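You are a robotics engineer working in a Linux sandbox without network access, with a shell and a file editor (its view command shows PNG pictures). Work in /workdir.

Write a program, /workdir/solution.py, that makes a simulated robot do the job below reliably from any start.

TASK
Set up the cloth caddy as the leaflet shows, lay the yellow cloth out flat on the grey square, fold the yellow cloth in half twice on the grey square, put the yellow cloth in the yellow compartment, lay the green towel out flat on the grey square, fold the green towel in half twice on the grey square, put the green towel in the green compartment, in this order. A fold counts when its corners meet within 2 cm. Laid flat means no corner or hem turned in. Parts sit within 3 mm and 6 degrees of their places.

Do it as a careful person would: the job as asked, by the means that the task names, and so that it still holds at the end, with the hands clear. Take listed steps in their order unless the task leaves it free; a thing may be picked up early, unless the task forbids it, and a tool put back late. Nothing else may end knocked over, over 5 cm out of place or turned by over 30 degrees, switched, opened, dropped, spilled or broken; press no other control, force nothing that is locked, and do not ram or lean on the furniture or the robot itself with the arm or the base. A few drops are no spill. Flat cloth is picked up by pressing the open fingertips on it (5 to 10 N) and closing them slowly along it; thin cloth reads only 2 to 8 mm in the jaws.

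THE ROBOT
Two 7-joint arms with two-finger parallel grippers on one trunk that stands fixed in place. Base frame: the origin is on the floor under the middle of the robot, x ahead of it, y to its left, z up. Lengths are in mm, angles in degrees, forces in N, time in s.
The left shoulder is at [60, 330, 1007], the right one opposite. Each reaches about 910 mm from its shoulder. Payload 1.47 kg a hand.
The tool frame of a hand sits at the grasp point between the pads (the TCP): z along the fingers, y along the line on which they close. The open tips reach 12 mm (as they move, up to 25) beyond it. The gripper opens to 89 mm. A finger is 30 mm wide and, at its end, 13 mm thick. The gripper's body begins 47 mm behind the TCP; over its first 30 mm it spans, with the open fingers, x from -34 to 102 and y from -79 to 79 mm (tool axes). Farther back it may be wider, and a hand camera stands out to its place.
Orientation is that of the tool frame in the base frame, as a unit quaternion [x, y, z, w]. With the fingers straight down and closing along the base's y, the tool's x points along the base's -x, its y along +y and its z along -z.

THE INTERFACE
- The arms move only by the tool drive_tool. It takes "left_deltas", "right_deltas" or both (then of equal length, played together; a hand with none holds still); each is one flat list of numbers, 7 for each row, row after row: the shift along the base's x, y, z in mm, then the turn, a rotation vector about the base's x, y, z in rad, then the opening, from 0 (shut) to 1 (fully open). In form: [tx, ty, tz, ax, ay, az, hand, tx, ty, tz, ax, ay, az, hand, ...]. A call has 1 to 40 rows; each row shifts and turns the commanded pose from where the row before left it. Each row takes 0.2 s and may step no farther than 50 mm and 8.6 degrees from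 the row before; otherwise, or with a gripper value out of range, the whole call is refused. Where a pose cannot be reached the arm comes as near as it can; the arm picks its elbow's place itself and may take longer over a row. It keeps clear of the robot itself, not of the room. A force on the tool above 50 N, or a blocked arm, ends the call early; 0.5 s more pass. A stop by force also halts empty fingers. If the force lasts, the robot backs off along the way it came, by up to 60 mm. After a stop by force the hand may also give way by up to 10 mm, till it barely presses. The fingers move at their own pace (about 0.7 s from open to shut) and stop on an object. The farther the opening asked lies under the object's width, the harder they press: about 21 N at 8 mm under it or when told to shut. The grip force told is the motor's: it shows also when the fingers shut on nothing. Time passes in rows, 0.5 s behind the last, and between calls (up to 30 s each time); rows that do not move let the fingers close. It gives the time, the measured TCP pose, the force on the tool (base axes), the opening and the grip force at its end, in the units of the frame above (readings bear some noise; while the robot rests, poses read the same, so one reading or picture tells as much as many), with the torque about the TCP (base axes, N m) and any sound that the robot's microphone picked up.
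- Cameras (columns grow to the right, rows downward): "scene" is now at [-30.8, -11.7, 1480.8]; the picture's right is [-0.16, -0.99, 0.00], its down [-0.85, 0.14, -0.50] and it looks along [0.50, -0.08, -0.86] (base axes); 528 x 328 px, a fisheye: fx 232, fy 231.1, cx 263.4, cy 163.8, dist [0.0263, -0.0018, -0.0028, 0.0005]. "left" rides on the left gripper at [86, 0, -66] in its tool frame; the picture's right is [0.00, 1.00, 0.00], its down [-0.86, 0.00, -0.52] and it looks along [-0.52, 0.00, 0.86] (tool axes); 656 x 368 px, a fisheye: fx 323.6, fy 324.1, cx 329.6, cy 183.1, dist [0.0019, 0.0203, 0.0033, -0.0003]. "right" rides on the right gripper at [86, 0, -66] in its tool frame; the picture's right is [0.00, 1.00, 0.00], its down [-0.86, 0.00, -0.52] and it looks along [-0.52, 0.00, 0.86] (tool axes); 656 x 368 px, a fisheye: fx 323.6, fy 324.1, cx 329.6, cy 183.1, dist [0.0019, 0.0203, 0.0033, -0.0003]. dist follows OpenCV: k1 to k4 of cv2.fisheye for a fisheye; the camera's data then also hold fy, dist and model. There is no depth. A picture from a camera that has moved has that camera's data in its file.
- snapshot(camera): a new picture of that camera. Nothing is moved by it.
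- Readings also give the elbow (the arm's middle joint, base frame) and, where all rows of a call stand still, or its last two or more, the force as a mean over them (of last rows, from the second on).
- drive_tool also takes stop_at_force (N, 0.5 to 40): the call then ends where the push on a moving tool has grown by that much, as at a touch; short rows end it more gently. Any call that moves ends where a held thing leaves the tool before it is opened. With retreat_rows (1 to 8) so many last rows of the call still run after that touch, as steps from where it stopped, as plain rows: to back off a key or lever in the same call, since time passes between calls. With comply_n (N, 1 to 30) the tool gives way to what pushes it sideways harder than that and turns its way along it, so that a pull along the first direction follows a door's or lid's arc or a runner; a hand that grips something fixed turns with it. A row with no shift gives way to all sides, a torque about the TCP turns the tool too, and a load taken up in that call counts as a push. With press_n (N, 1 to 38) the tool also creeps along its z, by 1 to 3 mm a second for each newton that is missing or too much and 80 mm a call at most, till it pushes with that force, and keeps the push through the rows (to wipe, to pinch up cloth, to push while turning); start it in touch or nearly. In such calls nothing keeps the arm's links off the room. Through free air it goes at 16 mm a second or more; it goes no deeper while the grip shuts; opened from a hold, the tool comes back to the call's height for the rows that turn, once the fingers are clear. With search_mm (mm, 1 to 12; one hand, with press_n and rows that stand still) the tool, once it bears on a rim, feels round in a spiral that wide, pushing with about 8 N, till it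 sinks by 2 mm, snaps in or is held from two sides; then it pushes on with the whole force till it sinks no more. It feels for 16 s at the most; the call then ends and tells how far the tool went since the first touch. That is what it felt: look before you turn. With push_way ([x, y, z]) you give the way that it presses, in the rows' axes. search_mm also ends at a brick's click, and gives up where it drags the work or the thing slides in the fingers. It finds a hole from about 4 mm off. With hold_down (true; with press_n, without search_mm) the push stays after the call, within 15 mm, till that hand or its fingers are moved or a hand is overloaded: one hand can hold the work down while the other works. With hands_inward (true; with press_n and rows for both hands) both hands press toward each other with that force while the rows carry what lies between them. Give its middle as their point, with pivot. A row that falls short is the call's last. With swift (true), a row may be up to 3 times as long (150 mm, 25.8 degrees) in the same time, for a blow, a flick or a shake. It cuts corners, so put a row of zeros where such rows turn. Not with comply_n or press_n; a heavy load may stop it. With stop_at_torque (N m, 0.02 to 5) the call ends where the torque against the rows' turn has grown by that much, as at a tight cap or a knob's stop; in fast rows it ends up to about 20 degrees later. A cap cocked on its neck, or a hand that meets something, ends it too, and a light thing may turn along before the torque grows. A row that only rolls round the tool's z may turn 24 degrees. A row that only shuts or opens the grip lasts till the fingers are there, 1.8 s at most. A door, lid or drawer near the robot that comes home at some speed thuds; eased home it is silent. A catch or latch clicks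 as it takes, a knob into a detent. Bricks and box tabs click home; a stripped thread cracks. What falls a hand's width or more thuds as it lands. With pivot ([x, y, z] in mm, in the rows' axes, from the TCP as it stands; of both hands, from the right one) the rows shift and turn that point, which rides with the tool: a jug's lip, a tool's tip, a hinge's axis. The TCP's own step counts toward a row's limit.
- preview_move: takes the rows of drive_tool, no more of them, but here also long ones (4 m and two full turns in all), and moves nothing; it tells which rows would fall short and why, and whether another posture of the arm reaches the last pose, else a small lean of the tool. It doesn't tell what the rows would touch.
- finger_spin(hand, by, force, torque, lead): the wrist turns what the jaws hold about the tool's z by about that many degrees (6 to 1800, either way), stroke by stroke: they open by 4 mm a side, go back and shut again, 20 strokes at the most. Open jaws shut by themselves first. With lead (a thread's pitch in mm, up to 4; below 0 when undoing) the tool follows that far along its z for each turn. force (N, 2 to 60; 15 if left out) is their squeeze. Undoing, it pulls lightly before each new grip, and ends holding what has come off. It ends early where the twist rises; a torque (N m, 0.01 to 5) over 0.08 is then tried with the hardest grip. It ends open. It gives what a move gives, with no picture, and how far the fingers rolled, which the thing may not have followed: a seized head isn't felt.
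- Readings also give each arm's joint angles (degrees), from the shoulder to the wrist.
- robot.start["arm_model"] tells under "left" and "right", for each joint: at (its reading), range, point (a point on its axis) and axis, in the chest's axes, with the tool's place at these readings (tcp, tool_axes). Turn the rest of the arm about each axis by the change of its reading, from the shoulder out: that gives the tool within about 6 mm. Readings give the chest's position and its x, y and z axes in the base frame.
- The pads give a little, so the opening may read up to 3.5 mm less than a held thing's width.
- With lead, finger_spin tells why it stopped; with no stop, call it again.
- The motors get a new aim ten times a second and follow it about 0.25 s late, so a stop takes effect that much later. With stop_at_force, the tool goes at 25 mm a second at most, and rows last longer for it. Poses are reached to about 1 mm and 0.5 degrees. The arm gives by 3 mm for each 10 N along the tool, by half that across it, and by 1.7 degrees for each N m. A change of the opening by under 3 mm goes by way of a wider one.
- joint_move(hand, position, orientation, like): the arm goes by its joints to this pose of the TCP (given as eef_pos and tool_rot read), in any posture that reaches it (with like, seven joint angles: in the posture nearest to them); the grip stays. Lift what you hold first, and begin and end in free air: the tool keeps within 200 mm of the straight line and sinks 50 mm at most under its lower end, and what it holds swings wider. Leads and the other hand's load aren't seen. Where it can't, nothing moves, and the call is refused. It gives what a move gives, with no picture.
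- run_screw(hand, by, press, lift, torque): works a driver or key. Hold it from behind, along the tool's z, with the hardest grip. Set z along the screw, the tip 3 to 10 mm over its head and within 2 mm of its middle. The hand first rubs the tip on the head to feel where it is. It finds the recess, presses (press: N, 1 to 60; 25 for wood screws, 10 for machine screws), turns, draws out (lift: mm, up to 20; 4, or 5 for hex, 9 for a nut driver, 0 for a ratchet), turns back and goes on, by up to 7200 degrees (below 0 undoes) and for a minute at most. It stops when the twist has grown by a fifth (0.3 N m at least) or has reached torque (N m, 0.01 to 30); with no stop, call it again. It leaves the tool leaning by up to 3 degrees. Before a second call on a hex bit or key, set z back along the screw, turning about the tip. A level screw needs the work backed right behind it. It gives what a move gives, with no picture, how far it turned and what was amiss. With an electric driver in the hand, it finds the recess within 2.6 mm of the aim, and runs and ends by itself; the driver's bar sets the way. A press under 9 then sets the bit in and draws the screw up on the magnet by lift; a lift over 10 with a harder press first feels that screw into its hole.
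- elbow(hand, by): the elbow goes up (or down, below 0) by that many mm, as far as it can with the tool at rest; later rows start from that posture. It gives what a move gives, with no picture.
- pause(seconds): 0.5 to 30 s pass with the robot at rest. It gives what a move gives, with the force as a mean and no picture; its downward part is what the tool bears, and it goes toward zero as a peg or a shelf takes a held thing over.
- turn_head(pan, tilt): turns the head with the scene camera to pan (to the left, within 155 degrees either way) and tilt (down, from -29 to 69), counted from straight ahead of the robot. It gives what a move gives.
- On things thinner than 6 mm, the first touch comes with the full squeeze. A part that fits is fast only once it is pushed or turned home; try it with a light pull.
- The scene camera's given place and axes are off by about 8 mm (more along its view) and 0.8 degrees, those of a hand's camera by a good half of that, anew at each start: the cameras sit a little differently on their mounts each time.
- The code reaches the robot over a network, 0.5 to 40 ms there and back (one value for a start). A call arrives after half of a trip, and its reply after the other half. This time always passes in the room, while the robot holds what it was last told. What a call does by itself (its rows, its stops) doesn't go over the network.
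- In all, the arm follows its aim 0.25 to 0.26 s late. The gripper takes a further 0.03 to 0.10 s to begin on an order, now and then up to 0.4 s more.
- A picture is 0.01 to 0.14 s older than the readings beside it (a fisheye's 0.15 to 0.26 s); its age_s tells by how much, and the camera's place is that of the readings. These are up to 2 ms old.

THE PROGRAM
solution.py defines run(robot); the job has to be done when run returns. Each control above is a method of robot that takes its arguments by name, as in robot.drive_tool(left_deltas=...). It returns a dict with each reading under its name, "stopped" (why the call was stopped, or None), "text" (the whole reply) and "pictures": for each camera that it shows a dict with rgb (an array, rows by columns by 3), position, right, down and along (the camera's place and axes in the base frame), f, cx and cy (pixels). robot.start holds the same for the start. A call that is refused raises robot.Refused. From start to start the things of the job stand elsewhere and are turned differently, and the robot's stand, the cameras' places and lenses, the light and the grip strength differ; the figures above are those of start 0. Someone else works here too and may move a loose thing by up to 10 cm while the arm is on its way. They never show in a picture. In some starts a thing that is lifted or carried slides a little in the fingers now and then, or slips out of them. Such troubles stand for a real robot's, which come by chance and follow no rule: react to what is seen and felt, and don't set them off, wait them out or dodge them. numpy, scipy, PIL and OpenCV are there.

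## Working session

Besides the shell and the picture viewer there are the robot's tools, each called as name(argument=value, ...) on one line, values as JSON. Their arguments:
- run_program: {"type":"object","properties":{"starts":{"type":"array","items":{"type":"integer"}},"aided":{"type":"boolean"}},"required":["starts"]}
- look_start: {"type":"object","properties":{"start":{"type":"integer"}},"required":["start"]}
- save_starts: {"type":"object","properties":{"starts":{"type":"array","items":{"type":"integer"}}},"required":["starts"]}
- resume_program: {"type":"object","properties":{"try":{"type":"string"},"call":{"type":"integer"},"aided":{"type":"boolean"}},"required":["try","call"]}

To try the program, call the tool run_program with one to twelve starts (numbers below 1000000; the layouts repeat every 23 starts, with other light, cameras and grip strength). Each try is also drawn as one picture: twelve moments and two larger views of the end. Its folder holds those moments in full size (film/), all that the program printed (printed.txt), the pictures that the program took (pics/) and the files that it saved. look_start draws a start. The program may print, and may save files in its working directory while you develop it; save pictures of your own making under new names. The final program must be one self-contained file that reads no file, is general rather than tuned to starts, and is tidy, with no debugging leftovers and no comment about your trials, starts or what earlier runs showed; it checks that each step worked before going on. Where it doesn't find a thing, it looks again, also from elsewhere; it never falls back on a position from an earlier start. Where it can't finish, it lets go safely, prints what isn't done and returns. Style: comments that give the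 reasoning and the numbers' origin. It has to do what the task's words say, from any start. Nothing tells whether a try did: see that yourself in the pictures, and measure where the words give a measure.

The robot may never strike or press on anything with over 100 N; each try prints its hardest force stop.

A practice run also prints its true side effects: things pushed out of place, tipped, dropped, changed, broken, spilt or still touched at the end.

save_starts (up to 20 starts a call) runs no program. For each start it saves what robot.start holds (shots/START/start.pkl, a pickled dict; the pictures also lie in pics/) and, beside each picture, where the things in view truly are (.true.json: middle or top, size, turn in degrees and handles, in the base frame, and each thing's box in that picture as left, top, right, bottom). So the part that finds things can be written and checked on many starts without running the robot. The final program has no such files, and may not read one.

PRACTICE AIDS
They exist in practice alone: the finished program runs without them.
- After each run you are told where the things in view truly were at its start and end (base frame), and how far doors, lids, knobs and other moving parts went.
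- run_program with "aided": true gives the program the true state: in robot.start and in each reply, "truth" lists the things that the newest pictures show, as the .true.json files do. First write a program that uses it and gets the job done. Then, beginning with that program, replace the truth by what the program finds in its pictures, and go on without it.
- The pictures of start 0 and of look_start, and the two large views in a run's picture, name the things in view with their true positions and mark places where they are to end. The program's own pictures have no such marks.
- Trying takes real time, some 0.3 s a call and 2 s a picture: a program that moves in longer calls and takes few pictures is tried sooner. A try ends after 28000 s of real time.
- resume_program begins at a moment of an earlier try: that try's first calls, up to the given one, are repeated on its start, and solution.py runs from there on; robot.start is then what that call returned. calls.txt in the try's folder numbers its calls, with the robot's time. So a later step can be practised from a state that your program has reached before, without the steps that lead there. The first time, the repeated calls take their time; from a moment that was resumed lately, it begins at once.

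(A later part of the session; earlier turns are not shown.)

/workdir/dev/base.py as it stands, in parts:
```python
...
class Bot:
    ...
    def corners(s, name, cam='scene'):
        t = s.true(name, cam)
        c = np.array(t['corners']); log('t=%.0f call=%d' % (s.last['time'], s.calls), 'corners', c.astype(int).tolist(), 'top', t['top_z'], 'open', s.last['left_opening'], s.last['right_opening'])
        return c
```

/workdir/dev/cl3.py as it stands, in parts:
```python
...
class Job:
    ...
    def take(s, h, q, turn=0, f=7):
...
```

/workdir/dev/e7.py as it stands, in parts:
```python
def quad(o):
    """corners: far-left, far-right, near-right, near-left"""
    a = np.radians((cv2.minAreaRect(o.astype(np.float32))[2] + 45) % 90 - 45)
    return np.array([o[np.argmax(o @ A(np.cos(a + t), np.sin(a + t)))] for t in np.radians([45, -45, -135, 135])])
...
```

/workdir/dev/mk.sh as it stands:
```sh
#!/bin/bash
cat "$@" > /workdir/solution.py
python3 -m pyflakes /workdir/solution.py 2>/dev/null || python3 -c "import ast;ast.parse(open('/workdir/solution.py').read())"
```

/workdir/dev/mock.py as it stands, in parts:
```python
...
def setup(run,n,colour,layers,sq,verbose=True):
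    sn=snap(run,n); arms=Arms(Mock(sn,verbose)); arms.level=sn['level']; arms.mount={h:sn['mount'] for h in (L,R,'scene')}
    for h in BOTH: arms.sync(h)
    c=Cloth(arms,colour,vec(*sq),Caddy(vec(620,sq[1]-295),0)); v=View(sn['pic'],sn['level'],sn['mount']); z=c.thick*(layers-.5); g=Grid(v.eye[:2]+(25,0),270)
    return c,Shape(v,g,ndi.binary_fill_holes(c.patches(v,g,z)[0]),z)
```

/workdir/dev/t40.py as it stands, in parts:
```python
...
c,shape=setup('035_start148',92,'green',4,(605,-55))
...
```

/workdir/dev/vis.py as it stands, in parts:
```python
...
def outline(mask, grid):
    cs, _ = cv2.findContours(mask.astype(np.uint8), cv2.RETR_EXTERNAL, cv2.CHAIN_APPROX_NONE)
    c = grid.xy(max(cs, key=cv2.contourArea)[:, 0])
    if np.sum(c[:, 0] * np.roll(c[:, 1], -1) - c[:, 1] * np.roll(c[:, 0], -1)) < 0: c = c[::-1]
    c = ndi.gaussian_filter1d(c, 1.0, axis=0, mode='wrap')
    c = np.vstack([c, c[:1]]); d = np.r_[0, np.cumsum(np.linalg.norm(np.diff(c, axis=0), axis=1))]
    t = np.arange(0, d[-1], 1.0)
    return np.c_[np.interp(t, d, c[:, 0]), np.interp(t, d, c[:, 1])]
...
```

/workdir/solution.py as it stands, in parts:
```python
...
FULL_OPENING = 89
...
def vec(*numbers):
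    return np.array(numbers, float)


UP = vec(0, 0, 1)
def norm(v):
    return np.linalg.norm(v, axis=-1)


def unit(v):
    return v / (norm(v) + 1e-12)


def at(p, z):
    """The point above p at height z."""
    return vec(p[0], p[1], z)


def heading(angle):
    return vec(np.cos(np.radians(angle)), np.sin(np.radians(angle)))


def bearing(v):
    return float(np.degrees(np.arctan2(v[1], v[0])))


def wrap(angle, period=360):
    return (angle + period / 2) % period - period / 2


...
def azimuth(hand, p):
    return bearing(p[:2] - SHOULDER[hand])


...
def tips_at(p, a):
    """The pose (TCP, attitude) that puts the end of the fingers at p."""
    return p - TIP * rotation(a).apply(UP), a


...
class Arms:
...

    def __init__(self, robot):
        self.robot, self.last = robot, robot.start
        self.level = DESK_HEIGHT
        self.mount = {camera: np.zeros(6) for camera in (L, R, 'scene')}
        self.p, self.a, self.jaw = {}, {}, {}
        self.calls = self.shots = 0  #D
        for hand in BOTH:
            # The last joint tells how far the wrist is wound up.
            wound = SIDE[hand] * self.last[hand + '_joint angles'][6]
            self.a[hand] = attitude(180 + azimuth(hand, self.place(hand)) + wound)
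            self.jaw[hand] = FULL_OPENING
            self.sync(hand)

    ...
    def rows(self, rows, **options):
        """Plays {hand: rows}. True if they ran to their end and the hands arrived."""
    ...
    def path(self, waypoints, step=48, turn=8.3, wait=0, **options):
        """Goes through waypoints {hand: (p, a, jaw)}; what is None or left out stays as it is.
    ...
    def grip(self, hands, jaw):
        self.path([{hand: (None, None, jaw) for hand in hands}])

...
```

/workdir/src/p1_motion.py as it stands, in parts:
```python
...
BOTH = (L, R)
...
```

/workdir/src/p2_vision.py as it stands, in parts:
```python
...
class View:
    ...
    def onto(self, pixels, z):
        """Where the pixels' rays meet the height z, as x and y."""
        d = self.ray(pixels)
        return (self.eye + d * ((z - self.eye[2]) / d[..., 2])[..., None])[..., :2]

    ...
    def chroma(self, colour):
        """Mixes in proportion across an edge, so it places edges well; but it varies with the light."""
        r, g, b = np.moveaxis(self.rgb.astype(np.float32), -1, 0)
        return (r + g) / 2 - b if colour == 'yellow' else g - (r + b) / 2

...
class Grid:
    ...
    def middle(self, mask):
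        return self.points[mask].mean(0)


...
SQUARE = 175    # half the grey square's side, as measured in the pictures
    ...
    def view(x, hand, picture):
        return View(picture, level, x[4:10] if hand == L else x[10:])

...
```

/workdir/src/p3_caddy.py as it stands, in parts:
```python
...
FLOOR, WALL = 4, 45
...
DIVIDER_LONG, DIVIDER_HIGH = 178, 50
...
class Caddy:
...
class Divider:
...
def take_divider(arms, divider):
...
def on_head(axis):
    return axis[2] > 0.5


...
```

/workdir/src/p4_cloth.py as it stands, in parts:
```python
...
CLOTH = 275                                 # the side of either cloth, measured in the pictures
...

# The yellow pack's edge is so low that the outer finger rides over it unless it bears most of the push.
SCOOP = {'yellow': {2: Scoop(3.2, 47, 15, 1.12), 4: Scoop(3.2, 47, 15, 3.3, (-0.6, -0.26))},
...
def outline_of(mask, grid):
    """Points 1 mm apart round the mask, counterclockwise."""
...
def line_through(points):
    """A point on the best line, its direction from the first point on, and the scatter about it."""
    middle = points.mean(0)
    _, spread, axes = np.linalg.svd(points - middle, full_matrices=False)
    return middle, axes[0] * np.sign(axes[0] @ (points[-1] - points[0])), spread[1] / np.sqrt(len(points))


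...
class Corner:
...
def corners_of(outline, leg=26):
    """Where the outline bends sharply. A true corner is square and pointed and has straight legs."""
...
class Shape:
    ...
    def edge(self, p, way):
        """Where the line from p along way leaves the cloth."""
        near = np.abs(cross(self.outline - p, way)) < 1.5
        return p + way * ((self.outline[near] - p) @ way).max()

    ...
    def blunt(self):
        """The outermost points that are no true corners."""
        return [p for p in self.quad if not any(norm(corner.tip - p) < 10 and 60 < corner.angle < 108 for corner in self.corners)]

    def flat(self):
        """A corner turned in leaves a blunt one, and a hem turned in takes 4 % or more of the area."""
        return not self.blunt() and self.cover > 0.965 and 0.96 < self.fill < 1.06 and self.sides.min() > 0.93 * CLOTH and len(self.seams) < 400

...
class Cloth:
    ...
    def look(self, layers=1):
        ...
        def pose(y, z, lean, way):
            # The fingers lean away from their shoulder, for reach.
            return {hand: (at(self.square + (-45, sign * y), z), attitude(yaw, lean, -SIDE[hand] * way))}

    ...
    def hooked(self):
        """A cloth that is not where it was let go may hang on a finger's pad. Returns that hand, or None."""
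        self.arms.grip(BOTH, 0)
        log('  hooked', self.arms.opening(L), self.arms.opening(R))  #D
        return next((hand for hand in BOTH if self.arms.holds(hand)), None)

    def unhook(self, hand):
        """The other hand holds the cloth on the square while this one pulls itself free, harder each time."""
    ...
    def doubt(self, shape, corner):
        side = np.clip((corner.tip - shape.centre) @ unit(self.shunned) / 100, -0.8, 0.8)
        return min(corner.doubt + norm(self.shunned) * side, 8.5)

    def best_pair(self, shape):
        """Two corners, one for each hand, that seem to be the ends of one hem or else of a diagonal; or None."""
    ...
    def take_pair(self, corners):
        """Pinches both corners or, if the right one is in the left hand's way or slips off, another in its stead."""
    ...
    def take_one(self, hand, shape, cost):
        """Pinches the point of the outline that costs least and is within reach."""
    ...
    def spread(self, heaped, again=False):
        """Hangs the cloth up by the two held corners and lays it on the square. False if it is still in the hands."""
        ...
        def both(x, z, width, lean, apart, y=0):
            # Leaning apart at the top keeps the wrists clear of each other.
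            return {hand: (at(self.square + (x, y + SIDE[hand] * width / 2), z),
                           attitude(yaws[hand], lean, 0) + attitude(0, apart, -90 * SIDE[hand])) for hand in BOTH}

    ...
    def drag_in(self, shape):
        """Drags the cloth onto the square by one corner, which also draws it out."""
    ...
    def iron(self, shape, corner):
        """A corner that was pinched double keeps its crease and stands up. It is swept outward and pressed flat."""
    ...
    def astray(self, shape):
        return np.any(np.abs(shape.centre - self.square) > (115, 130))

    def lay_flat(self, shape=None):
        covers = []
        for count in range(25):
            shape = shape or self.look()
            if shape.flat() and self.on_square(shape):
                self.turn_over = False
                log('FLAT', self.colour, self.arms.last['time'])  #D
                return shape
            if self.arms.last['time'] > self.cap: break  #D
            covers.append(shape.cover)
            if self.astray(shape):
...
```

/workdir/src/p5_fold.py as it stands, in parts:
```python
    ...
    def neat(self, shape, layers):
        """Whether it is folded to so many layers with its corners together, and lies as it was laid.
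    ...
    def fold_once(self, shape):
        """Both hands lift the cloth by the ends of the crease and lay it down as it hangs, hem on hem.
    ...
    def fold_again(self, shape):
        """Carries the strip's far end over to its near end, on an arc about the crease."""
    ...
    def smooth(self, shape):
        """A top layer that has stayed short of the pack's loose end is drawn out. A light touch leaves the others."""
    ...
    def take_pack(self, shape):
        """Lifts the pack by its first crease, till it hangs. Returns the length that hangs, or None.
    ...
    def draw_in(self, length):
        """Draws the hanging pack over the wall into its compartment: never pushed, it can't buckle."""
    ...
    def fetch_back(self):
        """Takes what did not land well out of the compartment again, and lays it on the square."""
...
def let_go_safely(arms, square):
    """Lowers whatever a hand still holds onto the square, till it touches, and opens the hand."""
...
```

```bash
cd /workdir/src; sed -n 330,610p p3_caddy.py
```

```text
        # It goes back on the table for another try.
        arms.path([{R: right(130)}, {R: PARK[R]}])
        arms.path([{L: tips_at(at(meeting, z), attitude(180))} for z in (110, 20)])
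        arms.move(L, arms.p[L] - 25 * UP, stop_at_force=3)
    arms.grip([L], DIVIDER_HIGH + 20)
    arms.path([{L: (arms.p[L] - 80 * rotation(arms.a[L]).apply(UP),)}, {L: PARK[L]}])
    return stand_divider_in_caddy(arms, caddy, off) if arms.holds(R) else divider


def push_divider_home(arms, caddy):
    """A push near each end sends it home and tells by how much its top is still too high there."""
    top = FLOOR + DIVIDER_HIGH
    return vec(*(arms.feel(R, at(caddy.point(0, y), top), attitude(180 + caddy.turn), 10) for y in (50, -50))) - top


def set_divider(arms, caddy, square):
    divider, inserted = None, False
    for _ in range(20):
        if arms.holds(R):
            caddy = find_caddy(arms, caddy)
            inserted = arms.holds(R) and insert_divider(arms, caddy)
            if inserted:
                arms.grip([R], 24)
            arms.rise([R], 65, step=15)
            divider = stand_divider_in_caddy(arms, caddy) if arms.holds(R) else None
            caddy = find_caddy(arms, caddy)     # it is light, and a touch may have shifted it
        if not inserted:
            divider = find_divider(arms, caddy, divider)
            # It may have fallen into its place.
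            inserted = (not divider.fallen and norm(divider.middle[:2] - caddy.centre) < 4
                        and abs(wrap(bearing(divider.along) - caddy.turn - 90, 180)) < 2)
        if inserted:
            proud, inserted = push_divider_home(arms, caddy), False
            if np.abs(proud).max() < 3:
                return caddy
            if proud.min() > -3:
                arms.grip([R], 30)
                take_divider(arms, Divider(at(caddy.centre, FLOOR + DIVIDER_HIGH + proud.mean()), at(heading(caddy.turn + 90), 0)))
        elif not divider.fallen:
            take_divider(arms, divider)
        elif norm(divider.middle[:2] - common_ground(square)) < 40 and abs(divider.along[0]) > 0.9:
            divider = raise_divider(arms, divider, caddy, square)
        else:
            divider = lay_divider_on_square(arms, divider, caddy, square)
    raise Failed('the divider is not in its slots')


def peg_outlines(view, colour):
    """The outlines (pixels) of all patches of that colour that are about as large as a peg."""
    chroma = view.chroma(colour)
    labels, _ = ndi.label(view.colourness(colour) > 0.5)
    for k, box in enumerate(ndi.find_objects(labels), 1):
        corner = np.array([box[1].start, box[0].start]) - 4
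        end = np.array([box[1].stop, box[0].stop]) + 4
        if corner.min() < 0 or end[0] > labels.shape[1] or end[1] > labels.shape[0] or not 16 < (end - corner).max() < 170:
            continue
        # Enlarged four times and cut halfway up each edge, for a fraction of a pixel.
        part = np.s_[corner[1]:end[1], corner[0]:end[0]]
        near = ndi.binary_dilation(labels[part] == k, iterations=2)
        large = cv2.resize(chroma[part] * near, None, fx=4, fy=4, interpolation=cv2.INTER_CUBIC)
        mask = (large > ndi.maximum_filter(large, 17) / 2) & (large > large.max() / 5)
        line = max(cv2.findContours(mask.astype(np.uint8), cv2.RETR_EXTERNAL, cv2.CHAIN_APPROX_NONE)[0], key=len)
        yield (line[::max(1, len(line) // 50), 0] + 0.5) / 4 - 0.5 + corner


def fit_peg(view, pixels, pose, start):
    """Fits pose(x) = (middle of the head's top, axis toward the stem) so that the outline's rays graze the peg."""
    rays = view.ray(pixels)

    def misses(x):
        top, axis = pose(x)
        depths = (rays @ (top + PEG_LONG / 2 * axis - view.eye))[:, None] + np.arange(-26, 26.1, 0.5)
        q = view.eye + depths[..., None] * rays[:, None] - top
        along = q @ axis
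        across = norm(q - along[..., None] * axis)
        gaps = []
        for thick, long in ((HEAD_RADIUS, HEAD_LONG), (STEM_RADIUS, PEG_LONG)):
            u, w = across - thick, np.maximum(-along, along - long)
            gaps.append(np.minimum(np.maximum(u, w), 0) + np.hypot(np.maximum(u, 0), np.maximum(w, 0)))
        return np.min(gaps, (0, 2))

    fit = least_squares(misses, start, loss='soft_l1', f_scale=0.5, diff_step=None, max_nfev=25)
    return (np.abs(fit.fun).mean(), *pose(fit.x))


def spot_peg(view, colour, caddy, worst):
    """The peg as (top, axis), on its stem, its head or its side: what explains an outline best, and within worst."""
    fits = []
    for pixels in peg_outlines(view, colour):
        p = view.onto(pixels.mean(0), 20)
        area = cv2.contourArea(view.onto(pixels, 20).astype(np.float32))
        if not 200 < area < 1700 or norm(p - view.eye[:2]) > 1.1 * view.eye[2]:
            continue
        ground = FLOOR * caddy.covers(p)
        standing = [(ground + PEG_LONG, -1), (ground, 1)]
        if norm(p - caddy.socket(colour)) < 35:
            standing.append((SOCKET_TOP + HEAD_LONG, -1))
        fits += [fit_peg(view, pixels, lambda x: (at(x, z), up * UP), view.onto(pixels.mean(0), z + 13 * up)) for z, up in standing]
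        z = ground + HEAD_RADIUS
        p, _, _, angle = oblong(view.onto(pixels, z))
        fits += [fit_peg(view, pixels, lambda x: (at(x, z), at(heading(x[2]), 0)), np.r_[p - 20 * heading(way), way])
                 for way in angle + np.arange(0, 360, 90)]
    if not fits:
        return None
    miss, top, axis = min(fits, key=lambda fit: fit[0])
    log('peg', colour, miss, top, axis, np.round([f[0] for f in fits], 2).tolist())  #D
    return (top, axis) if miss < worst else None


def on_stem(axis):
    return axis[2] < -0.5


def on_head(axis):
    return axis[2] > 0.5


def which_way_up(arms, colour, foot):
    """From straight above, a peg on its stem can pass for one on its head.

    Seen from aside, the wrong guess puts the head 16 too high or low, and so the peg some 11 off its place.
    """
    yaw = 180 + azimuth(R, foot)
    view = arms.look(R, foot[:2] + 130 * heading(yaw + 90), 210, yaw)
    outlines = [pixels for pixels in peg_outlines(view, colour) if norm(view.onto(pixels.mean(0), 20) - foot[:2]) < 40]

    def off(peg):
        fits = [fit_peg(view, pixels, lambda x: (at(x, peg[0][2]), peg[1]), foot[:2]) for pixels in outlines]
        log('  way up', peg[1], [(round(miss, 2), (top - foot)[:2].round(1).tolist()) for miss, top, _ in fits])  #D
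        return min((norm((top - foot)[:2]) + 5 * miss for miss, top, _ in fits), default=0)

    return min([(foot + PEG_LONG * UP, -UP), (foot, UP)], key=off)


def find_peg(arms, colour, caddy, known=None):
    """Looks at the peg from close above until a picture confirms the one before."""
    def guesses():
        yield known
        for view in search_views(arms, caddy):
            yield spot_peg(view, colour, caddy, 2.5)

    for peg in guesses():
        for _ in range(3 if peg else 0):
            middle = peg[0] + HEAD_LONG / 2 * peg[1]
            peg = spot_peg(arms.look(R, middle, 210, easy_yaw(R, middle, 180 + azimuth(R, middle))), colour, caddy, 1.2)
            if peg is None:
                break
            if norm(peg[0][:2] + HEAD_LONG / 2 * peg[1][:2] - middle[:2]) < 15:
                return which_way_up(arms, colour, peg[0]) if on_head(peg[1]) else peg
    raise Failed(f'the {colour} peg was not found')


def grip_peg(arms, p, a):
    """Comes down with the ends of the fingers to p, grips and lifts. True if the head is in the jaws."""
    arms.path([{R: (*tips_at(at(p, 90), a), 38)}])
    arms.settle(R, *tips_at(p + 32 * UP, a))
    if arms.move(R, *tips_at(p, a), stop_at_force=4):
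        arms.grip([R], 0)
    log('  grip', arms.opening(R), arms.last['right_ft_force'], arms.place(R) - arms.p[R])  #D
    if not abs(arms.opening(R) - 2 * HEAD_RADIUS) < 5:
        arms.grip([R], 38)
    arms.rise([R], 85, step=30, wait=1)
    return arms.holds(R)


def set_down(arms, p, a):
    """Lowers the held peg till it touches, with the ends of the fingers at about p, and lets go."""
    if arms.path([{R: tips_at(at(p, p[2] + 70), a)}]) and arms.settle(R, *tips_at(p + 12 * UP, a)):
        arms.move(R, *tips_at(p - 2 * UP, a), step=1, stop_at_force=2.5)
    log('  set down', arms.place(R) - tips_at(p, a)[0], arms.opening(R), arms.last['right_ft_force'])  #D
    arms.grip([R], 40)
    arms.rise([R], 70, step=25)


def free_ground(square):
    """A place on the square, which is still empty, where the right hand can lean either way."""
    return square - (110, 100)


def lay_peg_on_square(arms, top, axis, square):
    """Takes a fallen peg to free ground, stem pointing away, where the hand has room to lean far over."""
    p = top + 17 * axis     # between the head's middle and the peg's, to stay clear of things at either end
    yaw = easy_yaw(R, p, bearing(axis), 180)
    a = attitude(yaw, lean_to_reach(R, p, yaw + 180), yaw + 180)
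    low = 2 + 15 * np.sin(np.radians(norm(a[1:])))     # a finger's lower corner, 15 from its middle, stays 2 high
    ground = top[2] if on_head(axis) else top[2] - HEAD_RADIUS
    if not grip_peg(arms, at(p, ground + low), a):
        return None
    # Of the two ways round, one would wind the wrist to its stop; a peg turned 50 degrees off serves too.
    goal = square
    way = min((azimuth(R, goal) + off for off in (0, 50, -50)),
              key=lambda way: max(abs(wrap(yaw + way - bearing(axis) - 180 - azimuth(R, goal))), 131))
    yaw = easy_yaw(R, goal, yaw + way - bearing(axis))
    set_down(arms, at(goal, low), attitude(yaw, norm(a[1:]), yaw + 180))
    return at(goal - 17 * heading(way), HEAD_RADIUS), at(heading(way), 0)


def tip_peg(arms, top, axis, square):
    """Turns the peg from its side onto its stem, or from its head onto its side.

    The quarter turn is split: 58 degrees at the grip, and 32 after it, when the camera is the low side.
    """
    yaw = easy_yaw(R, top, 180 + (azimuth(R, top) if on_head(axis) else bearing(axis)))
    if not grip_peg(arms, at(top + 14 * axis, 15), attitude(yaw, 58, yaw + 180)):
        return None
    goal = free_ground(square)
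    yaw = 180 + azimuth(R, goal)
    set_down(arms, at(goal - 4 * heading(yaw), HEAD_RADIUS if on_head(axis) else PEG_LONG - 14), attitude(yaw, 32, yaw))
    return at(goal, PEG_LONG), -UP


def insert_peg(arms, caddy, colour, holding):
    """Lowers the held peg's stem into its socket. True if it went in."""
    # The fingers close along the wall, and lean toward it if they lean at all.
    socket = caddy.socket(colour)
    yaw = easy_yaw(R, socket, caddy.turn + 270)

    def stem_at(depth):
        return tips_at(*holding(at(socket, SOCKET_TOP - depth + PEG_LONG), yaw))

    def depth():
        return stem_at(0)[0][2] - arms.place(R)[2]

    above = arms.move(R, *stem_at(-45), wait=1) and arms.move(R, *stem_at(-12), stop_at_force=4)
    if not (above and arms.settle(R, *stem_at(-12)) and arms.holds(R)):
        return False
    # The hole has 0.5 of play and no chamfer, so mostly the stem meets the rim and has to feel for it.
    arms.move(R, *stem_at(11), step=1.5, stop_at_force=3)
    touched = depth()
    log('  plumb', arms.place(R) - stem_at(0)[0], arms.last['right_ft_force'])  #D
    if touched < 7:
        arms.press(R, 6, search_mm=4)
        log('  searched', arms.place(R) - stem_at(0)[0], arms.last['right_ft_force'], arms.opening(R))  #D
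        return depth() > touched + 7
    arms.move(R, *stem_at(PEG_LONG - HEAD_LONG), step=1.5, stop_at_force=4)
    return True


def carry_peg_to_socket(arms, top, caddy, colour, square):
    """Returns the caddy as last measured and where the peg should now be, if that is known."""
    lean = lean_to_reach(R, top, azimuth(R, top))

    def holding(top, yaw):
        # Nearly the whole head lies between the pads, or it would swivel there. They sit 5 off its
        # middle, which keeps their edges off the caddy's wall.
        return top - 21 * UP + 5 * at(heading(yaw), 0), attitude(yaw, lean, yaw + 180)

    if not grip_peg(arms, *holding(top, 180 + azimuth(R, top))):
        return caddy, None
    for _ in range(2):
        inserted = insert_peg(arms, caddy, colour, holding)
        if inserted:
            arms.grip([R], 34)
        arms.rise([R], 70, step=20)
        caddy = find_caddy(arms, caddy)     # it is light, and a touch may have shifted it
        if inserted or not arms.holds(R):
            return caddy, (at(caddy.socket(colour), SOCKET_TOP + HEAD_LONG), -UP)
    # The peg may have turned in the fingers: put down, it can be gripped afresh.
    top = at(free_ground(square), PEG_LONG)
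    set_down(arms, *holding(top, 180 + azimuth(R, top)))
    return caddy, (top, -UP)


def set_peg(arms, colour, caddy, square):
    peg = None
    for _ in range(15):
        top, axis = find_peg(arms, colour, caddy, peg)
        if on_stem(axis):
            seat = at(caddy.socket(colour), SOCKET_TOP + HEAD_LONG)
            if norm(top[:2] - seat[:2]) < 5:
                top[2] = arms.feel(R, seat, attitude(180 + caddy.turn), 10)
                if abs(top[2] - seat[2]) < 2.5:
                    return caddy
            caddy, peg = carry_peg_to_socket(arms, top, caddy, colour, square)
        elif np.abs(top[:2] - square).max() < SQUARE - 60 and (on_head(axis) or abs(wrap(bearing(axis) - azimuth(R, top))) < 70):
            peg = tip_peg(arms, top, axis, square)
        else:
            peg = lay_peg_on_square(arms, top, axis, square)
    raise Failed(f'the {colour} peg is not in its socket')
```

```bash
cd /workdir/src; python3 - <<'EOF'
def sub(path, pairs):
    s = open(path).read()
    for old, new in pairs:
        assert s.count(old) == 1, (s.count(old), old)
        s = s.replace(old, new)
    open(path, 'w').write(s)
sub('p3_caddy.py',[(", diff_step=None","")])
sub('p4_cloth.py',[("# The yellow pack's edge is so low that the outer finger rides over it unless it bears most of the push.","# The yellow pack's edge is low; the outer finger gets most of the push, so that it can't ride over it.")])
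EOF
../dev/mk.sh p1_motion.py p2_vision.py p3_caddy.py p4_cloth.py p5_fold.py; cd /workdir; grep -E 'look' runs/035_start148/log.txt | cut -c1-60; cat > dev/t41.py <<'EOF'
from mock import *
import solution
def fake(c,width):
    m=c.arms.robot; old=m.drive_tool
    def drive(**k):
        st=old(**k)
        for h in BOTH:
            if h+'_deltas' in k and k[h+'_deltas'][-1]==0: st[h+'_opening']=width
        st['right_wrist_torque']=[0,0,0]
        return st
    m.drive_tool=drive; c.unmoved=lambda s:True
for col,n,w in (('green',92,17),('yellow',39,8.5)):
    print('=====',col,4)
    c,s=setup('035_start148',n,col,4,(605,-55)); fake(c,w); l=c.take_pack(s); print('length',l); print(c.draw_in(l))
print('===== miss'); c,s=setup('035_start148',39,'yellow',4,(605,-55),False); fake(c,6.5); print(c.take_pack(s),c.scuffs)
EOF
cd dev; python3 t41.py 2>&1 | cut -c1-200
```

```text
look 027 t 227.1 cover 0.38 centre [570.7, 263.6] sides [152
look 029_d t 248.0 cover 0.43 centre [591.1, -52.8] sides [2
look 032_s t 291.5 cover 0.99 centre [608.9, -53.4] sides [2
look 034fold1 t 324.8 cover 0.5 centre [593.6, -34.5] sides 
look 039fold2 t 349.5 cover 0.25 centre [540.3, 11.3] sides 
look 049 t 395.2 cover 0.4 centre [805.2, 238.9] sides [196.
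look 051_d t 415.8 cover 0.43 centre [618.6, -4.9] sides [34
look 059_s t 513.6 cover 0.52 centre [648.5, -107.9] sides [
look 063_s t 562.5 cover 0.99 centre [591.7, -47.9] sides [2
look 065fold1 t 589.9 cover 0.51 centre [595.7, -35.8] sides
look 070fold2 t 615.1 cover 0.27 centre [543.1, 15.0] sides 
look 071smooth t 628.4 cover 0.27 centre [522.5, 26.3] sides
look 072smooth t 641.9 cover 0.27 centre [502.5, 40.3] sides
look 078_x t 699.2 cover 0.32 centre [679.2, -58.6] sides [2
look 082_s t 748.1 cover 0.55 centre [659.8, -55.1] sides [1
look 085_s t 783.8 cover 0.98 centre [588.9, -50.8] sides [2
look 087fold1 t 810.1 cover 0.52 centre [593.1, -29.7] sides
look 092fold2 t 837.9 cover 0.26 centre [537.0, 21.7] sides 
===== green 4
left 10 [430. 400. 260.] tips [430. 400. 236.] [190.  -0.  -0.] 89 {} wrist 377
right 10 [512.  -8. 110.] tips [513.  -6.  85.] [140.   4.   5.] 76 {} wrist 525
right 2 [512.  -8.  51.] tips [513.  -6.  27.] [140.   4.   5.] 76 {} wrist 525
right 1 [512.  -8.  24.] tips [513.  -6.  -0.] [140.   4.   5.] 76 {'stop_at_force': 3} wrist 525
right 3 [512.  -8.  24.] tips [513.  -6.  -0.] [140.   4.   5.] 76 {'press_n': 23, 'push_way': [0, 0, -1]} wrist 525
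right 10 [528.  11.  25.] tips [532.  16.   2.] [140.   9.  11.] 0 {'press_n': 23, 'push_way': [0, 0, -1]} wrist 512
right 2 [528.  11.  52.] tips [532.  16.  28.] [140.   9.  11.] 0 {} wrist 512
right 8 [564.  53. 178.] tips [567.  57. 154.] [140.   8.   9.] 0 {} wrist 574
length 74.5
right 12 [ 713. -205.  178.] tips [ 713. -200.  154.] [180.  -0.  12.] 0 {} wrist 656
right 8 [ 713. -292.  114.] tips [ 713. -287.   90.] [180.  -0.  12.] 0 {} wrist 654
right 21 [ 713. -366.   49.] tips [ 713. -361.   25.] [180.  -0.  12.] 0 {'stop_at_force': 6} wrist 660
right 5 [ 713. -366.   49.] tips [ 713. -361.   25.] [180.  -0.  12.] 46 {} wrist 660
right 6 [ 713. -366.  139.] tips [ 713. -361.  115.] [180.  -0.  12.] 46 {} wrist 660
True
===== yellow 4
left 10 [430. 400. 260.] tips [430. 400. 236.] [190.   0.   0.] 89 {} wrist 377
right 10 [508. -27. 106.] tips [509. -26.  82.] [141.   2.   2.] 47 {} wrist 526
right 2 [508. -27.  42.] tips [509. -26.  17.] [141.   2.   2.] 47 {} wrist 526
right 1 [508. -27.  24.] tips [509. -26.  -0.] [141.   2.   2.] 47 {'stop_at_force': 3} wrist 526
right 3 [508. -27.  24.] tips [509. -26.  -0.] [141.   2.   2.] 47 {'press_n': 15, 'push_way': [0, 0, -1]} wrist 526
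right 1 [508. -27.  25.] tips [509. -26.   1.] [141.   2.   3.] 47 {'press_n': 15, 'push_way': [0, 0, -1]} wrist 524
right 3 [508. -27.  25.] tips [509. -26.   1.] [141.   2.   3.] 47 {'press_n': 15, 'push_way': [0, 0, -1]} wrist 524
right 1 [508. -27.  27.] tips [509. -26.   2.] [141.   3.   3.] 47 {'press_n': 15, 'push_way': [0, 0, -1]} wrist 521
right 3 [508. -27.  27.] tips [509. -26.   2.] [141.   3.   3.] 47 {'press_n': 15, 'push_way': [0, 0, -1]} wrist 521
right 1 [508. -28.  28.] tips [509. -26.   4.] [141.   3.   4.] 47 {'press_n': 15, 'push_way': [0, 0, -1]} wrist 518
right 3 [508. -28.  28.] tips [509. -26.   4.] [141.   3.   4.] 47 {'press_n': 15, 'push_way': [0, 0, -1]} wrist 518
right 1 [508. -28.  29.] tips [509. -26.   5.] [141.   3.   4.] 47 {'press_n': 15, 'push_way': [0, 0, -1]} wrist 515
right 8 [519. -14.  31.] tips [521. -11.   6.] [141.   5.   6.] 0 {'press_n': 15, 'push_way': [0, 0, -1]} wrist 519
right 2 [519. -14.  50.] tips [521. -11.  26.] [141.   5.   6.] 0 {} wrist 519
right 10 [558.  34. 203.] tips [561.  38. 179.] [141.   8.   9.] 0 {} wrist 559
length 99.1
right 11 [ 527. -205.  203.] tips [ 527. -200.  179.] [180.   0.  12.] 0 {} wrist 471
right 8 [ 527. -301.  128.] tips [ 527. -296.  104.] [180.   0.  12.] 0 {} wrist 468
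right 26 [ 527. -390.   43.] tips [ 527. -385.   19.] [180.   0.  12.] 0 {'stop_at_force': 6} wrist 482
right 5 [ 527. -390.   43.] tips [ 527. -385.   19.] [180.   0.  12.] 46 {} wrist 482
right 6 [ 527. -390.  133.] tips [ 527. -385.  109.] [180.   0.  12.] 46 {} wrist 482
True
===== miss
None 1
```

```bash
cd /workdir; cat > dev/tidy.py <<'EOF'
import re,ast,sys,collections
src=''.join(open(f'/workdir/src/{p}.py').read() for p in 'p1_motion p2_vision p3_caddy p4_cloth p5_fold'.split())
out=''.join(l for l in src.splitlines(True) if not l.rstrip().endswith('#D'))
out=re.sub(r'\n\n\n+(?=    )','\n\n',out); out=re.sub(r'\n\n\n\n+','\n\n\n',out)
open('/workdir/solution.py','w').write(out)
tree=ast.parse(out)
loads=collections.Counter(n.id for n in ast.walk(tree) if isinstance(n,ast.Name) and isinstance(n.ctx,ast.Load))
attrs=collections.Counter(n.attr for n in ast.walk(tree) if isinstance(n,ast.Attribute) and isinstance(n.ctx,ast.Load))
stored={n.attr for n in ast.walk(tree) if isinstance(n,ast.Attribute) and isinstance(n.ctx,ast.Store)}
print('attributes never read',[a for a in stored if not attrs[a]])
import builtins
glob=set(dir(builtins))
for n in tree.body:
    if isinstance(n,(ast.FunctionDef,ast.ClassDef)): glob.add(n.name)
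    if isinstance(n,ast.Assign): glob|={t.id for t in ast.walk(n) if isinstance(t,ast.Name) and isinstance(t.ctx,ast.Store)}
    if isinstance(n,(ast.Import,ast.ImportFrom)): glob|={a.asname or a.name for a in n.names}
print('unused globals',[g for g in glob-set(dir(builtins)) if not loads[g]])
def funcs():
    for n in tree.body:
        if isinstance(n,ast.FunctionDef): yield n
        if isinstance(n,ast.ClassDef): yield from (m for m in n.body if isinstance(m,ast.FunctionDef))
methods={m.name for n in tree.body if isinstance(n,ast.ClassDef) for m in n.body if isinstance(m,ast.FunctionDef)}
print('unused methods',[m for m in methods if not attrs[m] and m!='__init__'])
for f in funcs():
    st={n.id for n in ast.walk(f) if isinstance(n,ast.Name) and isinstance(n.ctx,ast.Store)}|{n.arg for n in ast.walk(f) if isinstance(n,ast.arg)}|{n.name for n in ast.walk(f) if isinstance(n,(ast.FunctionDef,ast.ExceptHandler)) and n is not f and n.name}
    ld={n.id for n in ast.walk(f) if isinstance(n,ast.Name) and isinstance(n.ctx,ast.Load)}
    if st-ld-{'_','self'}: print('unused in',f.name,st-ld-{'_','self'})
    if ld-st-glob: print('UNDEFINED in',f.name,ld-st-glob)
own={n.attr for n in ast.walk(tree) if isinstance(n,ast.Attribute) and isinstance(n.value,ast.Name) and n.value.id in('self','arms','shape','caddy','cloth','kind','corner','view','grid','divider')}
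fields={n.target.id for n in ast.walk(tree) if isinstance(n,ast.AnnAssign)}
print('unknown attributes',own-stored-methods-fields)
print(len(out.splitlines()),'lines; longest',sorted(((len(l),i+1) for i,l in enumerate(out.splitlines())),reverse=True)[:8])
print([ (i+1,l) for i,l in enumerate(out.splitlines()) if re.search(r'\blog\(|pickle|imwrite|open\(|truth|#D|trial|\bstart \d',l)])
EOF
python3 dev/tidy.py
```

```text
attributes never read []
unused globals []
unused methods []
unused in lay_flat {'count'}
unknown attributes {'min'}
1964 lines; longest [(144, 1186), (141, 1249), (138, 1361), (138, 1340), (137, 571), (135, 1560), (135, 1129), (135, 470)]
[(402, '    plan = np.log(view.plan(view.whiteness(), grid, 0) + 10)'), (1140, '    light = np.log(cv2.GaussianBlur(view.plan(view.rgb[..., 1], grid, z).astype(np.float32), (0, 0), 1.2) + 8)')]
```

```bash
cd /workdir; for s in 148 149 150 151 152 153 154 155 156 157 158 159; do echo "$s: $(grep -E 'DIVIDER done|PEG done|FLAT|STEP|FAILED|END' runs/035_start$s/log.txt | sed 's/yellow/y/; s/green/g/; s/STEP //; s/True/+/; s/False/-/; s/ done//' | paste -sd'|' | cut -c1-330)"; done; awk 'length>125{print FILENAME": "FNR": "$0}' solution.py
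```

```text
148: DIVIDER 125.6|PEG y 175.6|PEG g 222.7|FLAT y 291.5|y 1 + 319.1|y 2 + 346.2|y 4 + 390.6|FLAT g 562.5|g 1 + 585.2|g 2 + 610.9|FLAT g 783.8|g 1 + 805.4|g 2 + 833.7|g 4 + 879.5|END 881.6
149: DIVIDER 179.8|PEG y 227.0|PEG g 273.9|FLAT y 436.0|y 1 + 460.9|y 2 + 487.4|y 4 + 529.3|FLAT g 590.4|g 1 + 611.5|g 2 + 636.7|g 4 - 662.4|g 4 + 707.0|END 708.8
150: DIVIDER 126.3|PEG y 170.9|PEG g 223.6|FLAT y 336.6|y 1 + 361.6|y 2 + 393.2|y 4 - 417.8|y 4 - 447.8|y 4 + 486.7|FLAT g 550.4|g 1 + 576.1|g 2 + 603.2|g 4 + 646.6|END 648.4
151: DIVIDER 127.3|PEG y 173.3|PEG g 220.8|FLAT y 378.4|y 1 + 404.4|y 2 + 429.7|y 4 - 455.9|y 4 + 496.9|FLAT g 565.7|g 1 + 588.4|g 2 + 618.4|g 4 + 675.0|END 676.8
152: DIVIDER 129.3|PEG y 175.2|PEG g 224.7|FLAT y 402.4|y 1 + 423.3|y 2 + 449.4|y 4 + 493.2|FLAT g 648.6|g 1 + 670.4|g 2 + 696.4|g 4 + 740.9|END 743.5
153: DIVIDER 124.0|PEG y 171.2|FAILED the g peg is not in its socket|END 540.4
154: DIVIDER 125.8|PEG y 169.0|FAILED the g peg is not in its socket|END 533.4
155: DIVIDER 124.5|PEG y 173.6|PEG g 220.3|FLAT y 382.1|y 1 + 408.8|y 2 + 437.4|y 4 + 484.1|FLAT g 556.2|g 1 + 578.8|g 2 + 603.5|g 4 - 631.4|g 4 + 676.1|END 678.1
156: DIVIDER 126.1|PEG y 178.2|PEG g 363.5|FLAT y 599.6|y 1 + 625.5|y 2 + 650.3|y 4 + 693.2|FLAT g 767.5|g 1 + 788.2|g 2 + 813.5|g 4 + 856.5|END 858.5
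157: DIVIDER 126.5|PEG y 179.5|PEG g 225.2|FLAT y 415.9|y 1 + 436.5|FLAT y 479.7|y 1 + 500.6|y 2 + 525.6|y 4 - 551.5|y 4 - 577.8|y 4 + 617.1|FLAT g 683.7|g 1 + 704.8|g 2 + 730.8|g 4 + 776.7|END 778.5
158: DIVIDER 123.3|PEG y 167.4|FAILED the g peg is not in its socket|END 533.0
159: DIVIDER 127.2|PEG y 179.2|PEG g 234.8|FLAT y 1182.5|y 1 + 1211.7|FAILED the y cloth could not be folded and put away|END 1219.9
solution.py: 337:         """Warm brightness where there is little colour: 12 to 35 % more on the cream divider than on the square or the caddy."""
solution.py: 470:         poses = ((-140, 115, 140, 0, 0), (-40, 60, 330, 65, -22), (110, 140, 230, 0, -22), (0, 0, 440, 0, 0), (-60, 90, 330, -80, -10))
solution.py: 539:                 edges.append((colour, side, half, view.onto(view.edge(view.chroma(colour), starts, FLOOR, out, reach), FLOOR)))
solution.py: 571:     for x, y, yaw in ((0, -230, 90), (80, -230, 180), (-110, -230, 180), (0, -60, 90), (-40, -400, 120), (0, 200, 200), (-40, 330, 260)):
solution.py: 831:                 take_divider(arms, Divider(at(caddy.centre, FLOOR + DIVIDER_HIGH + proud.mean()), at(heading(caddy.turn + 90), 0)))
solution.py: 891:         fits += [fit_peg(view, pixels, lambda x: (at(x, z), up * UP), view.onto(pixels.mean(0), z + 13 * up)) for z, up in standing]
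solution.py: 1062:         elif np.abs(top[:2] - square).max() < SQUARE - 60 and (on_head(axis) or abs(wrap(bearing(axis) - azimuth(R, top))) < 70):
solution.py: 1129:         (p, d, rough), (q, e, rough_too) = (line_through(outline.take(i + way * np.arange(4, leg), 0, mode='wrap')) for way in (-1, 1))
solution.py: 1134:             corners.append(Corner(tip, unit(d + e), i, abs(angle - 90) / 15 + blunt / 1.2 + max(rough, rough_too) / 0.4, angle))
solution.py: 1152:         self.quad = np.array([self.outline[np.argmax(self.outline @ heading(self.turn + way))] for way in (45, -45, -135, 135)])
solution.py: 1182:         return [p for p in self.quad if not any(norm(corner.tip - p) < 10 and 60 < corner.angle < 108 for corner in self.corners)]
solution.py: 1186:         return not self.blunt() and self.cover > 0.965 and 0.96 < self.fill < 1.06 and self.sides.min() > 0.93 * CLOTH and len(self.seams) < 400
solution.py: 1249:         return sorted((blob for blob in found if np.all(np.abs(grid.middle(blob) - self.square) < (270, 700))), key=lambda blob: -blob.sum())
solution.py: 1321:             return {hand: (*tips_at(at(p, z + 15 * np.sin(np.radians(norm(a[1:])))), a), jaw) for hand, (p, a) in poses.items()}
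solution.py: 1327:         arms.rows(dict.fromkeys(poses, [[0] * 6 + [width / FULL_OPENING] for width in widths]), press_n=force, push_way=[0, 0, -1])
solution.py: 1340:             p = corner.tip + sum(heading(inward + k) * max(16, 3 + (jaw / 2 + 6) * abs(np.sin(np.radians(angle - k)))) for k in (-45, 45))
solution.py: 1348:                 cost = abs(angle - ridge) / 15 + lean / 5 + max(now, later) / 200 + max(0, now - 150) / 3 + max(0, later - 150) / 8
solution.py: 1361:         same = [c for c in corners_of(outline_of(mask, grid), 22) if norm(c.tip - corner.tip) < within and c.inward @ corner.inward > 0.6]
solution.py: 1424:         arms.path([pose(-80, 320, 40, 70), pose(10, 215, 30, 80), pose(115, 80, 30, 80), pose(abs(end), 45, 25, 90)], step=45)
solution.py: 1560:         yaws = {hand: within_wrist(hand, self.square + (100 * way, 110 * SIDE[hand]), arms.a[hand][0] + twists[hand]) for hand in BOTH}
solution.py: 1593:             return both(x, z, width, (1 - down) * max(15, (x + 105) / 9) + down * way * 12, (1 - down) * 12 + down * apart, y)
solution.py: 1677:                     taken = (self.take_one(L, shape, lambda corner: self.doubt(shape, corner) - norm(corner.tip - shape.centre) / 40)
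solution.py: 1809:         arms.path([{R: (p + 50 * out + 8 * UP,)}, {R: (p + 70 * out + 30 * UP,)}, {R: (p + 90 * out + 80 * UP, None, 70)}], step=12)
```

```bash
cd /workdir/src; python3 - <<'EOF'
def sub(path, pairs):
    s = open(path).read()
    for old, new in pairs:
        assert s.count(old) == 1, (s.count(old), old)
        s = s.replace(old, new)
    open(path, 'w').write(s)
sub('p2_vision.py',[
('"""Warm brightness where there is little colour: 12 to 35 % more on the cream divider than on the square or the caddy."""',
 '"""Warm brightness where there is little colour: 12 to 35 % more on the cream divider than on square or caddy."""'),
('(110, 140, 230, 0, -22), (0, 0, 440, 0, 0),', '(110, 140, 230, 0, -22),\n                 (0, 0, 440, 0, 0),'),
])
sub('p3_caddy.py',[
('''                edges.append((colour, side, half, view.onto(view.edge(view.chroma(colour), starts, FLOOR, out, reach), FLOOR)))
''','''                pixels = view.edge(view.chroma(colour), starts, FLOOR, out, reach)
                edges.append((colour, side, half, view.onto(pixels, FLOOR)))
'''),
('(0, -60, 90), (-40, -400, 120), (0, 200, 200)', '(0, -60, 90),\n                      (-40, -400, 120), (0, 200, 200)'),
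('''                take_divider(arms, Divider(at(caddy.centre, FLOOR + DIVIDER_HIGH + proud.mean()), at(heading(caddy.turn + 90), 0)))
''','''                top = at(caddy.centre, FLOOR + DIVIDER_HIGH + proud.mean())
                take_divider(arms, Divider(top, at(heading(caddy.turn + 90), 0)))
'''),
('view.onto(pixels.mean(0), z + 13 * up)) for z, up in standing]', 'view.onto(pixels.mean(0), z + 13 * up))\n                 for z, up in standing]'),
('''        elif np.abs(top[:2] - square).max() < SQUARE - 60 and (on_head(axis) or abs(wrap(bearing(axis) - azimuth(R, top))) < 70):
''','''        elif (np.abs(top[:2] - square).max() < SQUARE - 60
              and (on_head(axis) or abs(wrap(bearing(axis) - azimuth(R, top))) < 70)):
'''),
])
sub('p4_cloth.py',[
('''        (p, d, rough), (q, e, rough_too) = (line_through(outline.take(i + way * np.arange(4, leg), 0, mode='wrap')) for way in (-1, 1))
''','''        legs = (outline.take(i + way * np.arange(4, leg), 0, mode='wrap') for way in (-1, 1))
        (p, d, rough), (q, e, rough_too) = map(line_through, legs)
'''),
('''            corners.append(Corner(tip, unit(d + e), i, abs(angle - 90) / 15 + blunt / 1.2 + max(rough, rough_too) / 0.4, angle))
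''','''            doubt = abs(angle - 90) / 15 + blunt / 1.2 + max(rough, rough_too) / 0.4
            corners.append(Corner(tip, unit(d + e), i, doubt, angle))
'''),
('''        self.quad = np.array([self.outline[np.argmax(self.outline @ heading(self.turn + way))] for way in (45, -45, -135, 135)])
''','''        self.quad = self.outline[[np.argmax(self.outline @ heading(self.turn + way)) for way in (45, -45, -135, 135)]]
'''),
('''        return [p for p in self.quad if not any(norm(corner.tip - p) < 10 and 60 < corner.angle < 108 for corner in self.corners)]
''','''        return [p for p in self.quad if not any(norm(c.tip - p) < 10 and 60 < c.angle < 108 for c in self.corners)]
'''),
('''        return not self.blunt() and self.cover > 0.965 and 0.96 < self.fill < 1.06 and self.sides.min() > 0.93 * CLOTH and len(self.seams) < 400
''','''        return (not self.blunt() and self.cover > 0.965 and 0.96 < self.fill < 1.06
                and self.sides.min() > 0.93 * CLOTH and len(self.seams) < 400)
'''),
('''        return sorted((blob for blob in found if np.all(np.abs(grid.middle(blob) - self.square) < (270, 700))), key=lambda blob: -blob.sum())
''','''        found = [blob for blob in found if np.all(np.abs(grid.middle(blob) - self.square) < (270, 700))]
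        return sorted(found, key=np.sum, reverse=True)
'''),
('''            return {hand: (*tips_at(at(p, z + 15 * np.sin(np.radians(norm(a[1:])))), a), jaw) for hand, (p, a) in poses.items()}
''','''            return {hand: (*tips_at(at(p, z + 15 * np.sin(np.radians(norm(a[1:])))), a), jaw)
                    for hand, (p, a) in poses.items()}
'''),
('''        arms.rows(dict.fromkeys(poses, [[0] * 6 + [width / FULL_OPENING] for width in widths]), press_n=force, push_way=[0, 0, -1])
''','''        closing = [[0] * 6 + [width / FULL_OPENING] for width in widths]
        arms.rows(dict.fromkeys(poses, closing), press_n=force, push_way=[0, 0, -1])
'''),
('''abs(np.sin(np.radians(angle - k)))) for k in (-45, 45))''', '''abs(np.sin(np.radians(angle - k))))
                                 for k in (-45, 45))'''),
('''                cost = abs(angle - ridge) / 15 + lean / 5 + max(now, later) / 200 + max(0, now - 150) / 3 + max(0, later - 150) / 8
''','''                cost = (abs(angle - ridge) / 15 + lean / 5 + max(now, later) / 200
                        + max(0, now - 150) / 3 + max(0, later - 150) / 8)
'''),
('''corners_of(outline_of(mask, grid), 22) if norm(''', '''corners_of(outline_of(mask, grid), 22)
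                if norm('''),
('''        arms.path([pose(-80, 320, 40, 70), pose(10, 215, 30, 80), pose(115, 80, 30, 80), pose(abs(end), 45, 25, 90)], step=45)
''','''        descent = ((-80, 320, 40, 70), (10, 215, 30, 80), (115, 80, 30, 80), (abs(end), 45, 25, 90))
        arms.path([pose(*point) for point in descent], step=45)
'''),
('''arms.a[hand][0] + twists[hand]) for hand in BOTH}''', '''arms.a[hand][0] + twists[hand])
                for hand in BOTH}'''),
('''            return both(x, z, width, (1 - down) * max(15, (x + 105) / 9) + down * way * 12, (1 - down) * 12 + down * apart, y)
''','''            lean = (1 - down) * max(15, (x + 105) / 9) + down * way * 12
            return both(x, z, width, lean, (1 - down) * 12 + down * apart, y)
'''),
('''self.take_one(L, shape, lambda corner: self.doubt(shape, corner) - norm(corner.tip - shape.centre) / 40)''',
 '''self.take_one(L, shape, lambda c: self.doubt(shape, c) - norm(c.tip - shape.centre) / 40)'''),
('for count in range(25):', 'for _ in range(25):'),
])
sub('p5_fold.py',[
('''        arms.path([{R: (p + 50 * out + 8 * UP,)}, {R: (p + 70 * out + 30 * UP,)}, {R: (p + 90 * out + 80 * UP, None, 70)}], step=12)
''','''        away = ((50, 8, None), (70, 30, None), (90, 80, 70))
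        arms.path([{R: (p + by * out + z * UP, None, jaw)} for by, z, jaw in away], step=12)
'''),
])
EOF
cd /workdir; python3 dev/tidy.py; cat > dev/t42.py <<'EOF'
from mock import *
import solution, traceback
def fake(c,width):
    m=c.arms.robot; old=m.drive_tool
    def drive(**k):
        st=old(**k)
        for h in BOTH:
            if h+'_deltas' in k and k[h+'_deltas'][-1]==0: st[h+'_opening']=width
        return st
    m.drive_tool=drive; c.unmoved=lambda s:True
def go(name,n,col,layers,w,f):
    c,s=setup('035_start148',n,col,layers,(605,-55),False); fake(c,w)
    try: print(name,f(c,s))
    except Failed as e: print(name,'Failed:',e)
go('neat2',34,'yellow',2,6,lambda c,s:(c.neat(s,2),c.fold_again(s)))
go('neat2g',87,'green',2,10,lambda c,s:(c.neat(s,2),c.fold_again(s)))
go('pack',92,'green',4,17,lambda c,s:(c.neat(s,4),c.smooth(s),c.draw_in(c.take_pack(s))))
go('smooth',70,'green',4,17,lambda c,s:(c.neat(s,4),c.smooth(s)))
go('flat',32,'yellow',1,3,lambda c,s:(s.flat(),s.quad.round(),c.fold_once(s)))
go('drag',27,'yellow',1,3,lambda c,s:(s.flat(),c.astray(s),c.drag_in(s),c.place))
def far(c,s):
    c.caddy=Caddy(vec(600,60),0); c.within_reach=lambda *a:True; r=c.drag_in(s); return c.place
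go('drag over',27,'yellow',1,3,far)
go('pair',29,'yellow',1,3,lambda c,s:(c.take_pair(c.best_pair(s)),c.spread(True)))
go('iron',32,'yellow',1,3,lambda c,s:c.iron(s,s.quad[0]))
go('unhook',29,'yellow',1,3,lambda c,s:(c.hooked(),c.unhook(R)))
go('look',29,'yellow',1,0,lambda c,s:(setattr(c,'place',s.centre+(0,100)),c.look().cover))
go('safe',29,'yellow',1,3,lambda c,s:(c.arms.grip(BOTH,0),let_go_safely(c.arms,c.square)))
go('fetch',29,'yellow',1,3,lambda c,s:(c.arms.grip([R],0),c.fetch_back()))
EOF
cd dev; python3 t42.py 2>&1 | cut -c1-200; cat t40.py | head -30
```

```text
attributes never read []
unused globals []
unused methods []
unknown attributes {'min'}
1983 lines; longest [(125, 1265), (124, 1685), (124, 1644), (124, 1599), (123, 1363), (123, 852), (123, 519), (122, 1919)]
[(402, '    plan = np.log(view.plan(view.whiteness(), grid, 0) + 10)'), (1148, '    light = np.log(cv2.GaussianBlur(view.plan(view.rgb[..., 1], grid, z).astype(np.float32), (0, 0), 1.2) + 8)')]
neat2 (True, True)
neat2g (True, True)
pack (True, False, True)
smooth (np.False_, True)
flat (True, array([[ 742.,   85.],
       [ 746., -187.],
       [ 479., -195.],
       [ 472.,   74.]]), True)
drag (np.False_, np.True_, None, array([584.90425955, -60.10613616]))
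drag over [560. -25.]
pair (True, False)
iron None
unhook ('left', None)
look (None, np.float64(0.43493553719008266))
safe (None, None)
fetch (None, None)
from mock import *
import random
c,shape=setup('035_start148',92,'green',4,(605,-55))
shape.tag='x'; c.unmoved=lambda s: True; c.arms.last['time']=0; c.arms.robot.state['time']=0
c.scoop=lambda *a: (c.arms.grip([R],0) or True)
print(trials(c,shape,random.Random(1),59,23,24), c.arms.last['time'])
X=np.array(XS); print([(i,j) for i in range(len(X)) for j in range(i) if norm(X[i]-X[j])<8], len(X))
```

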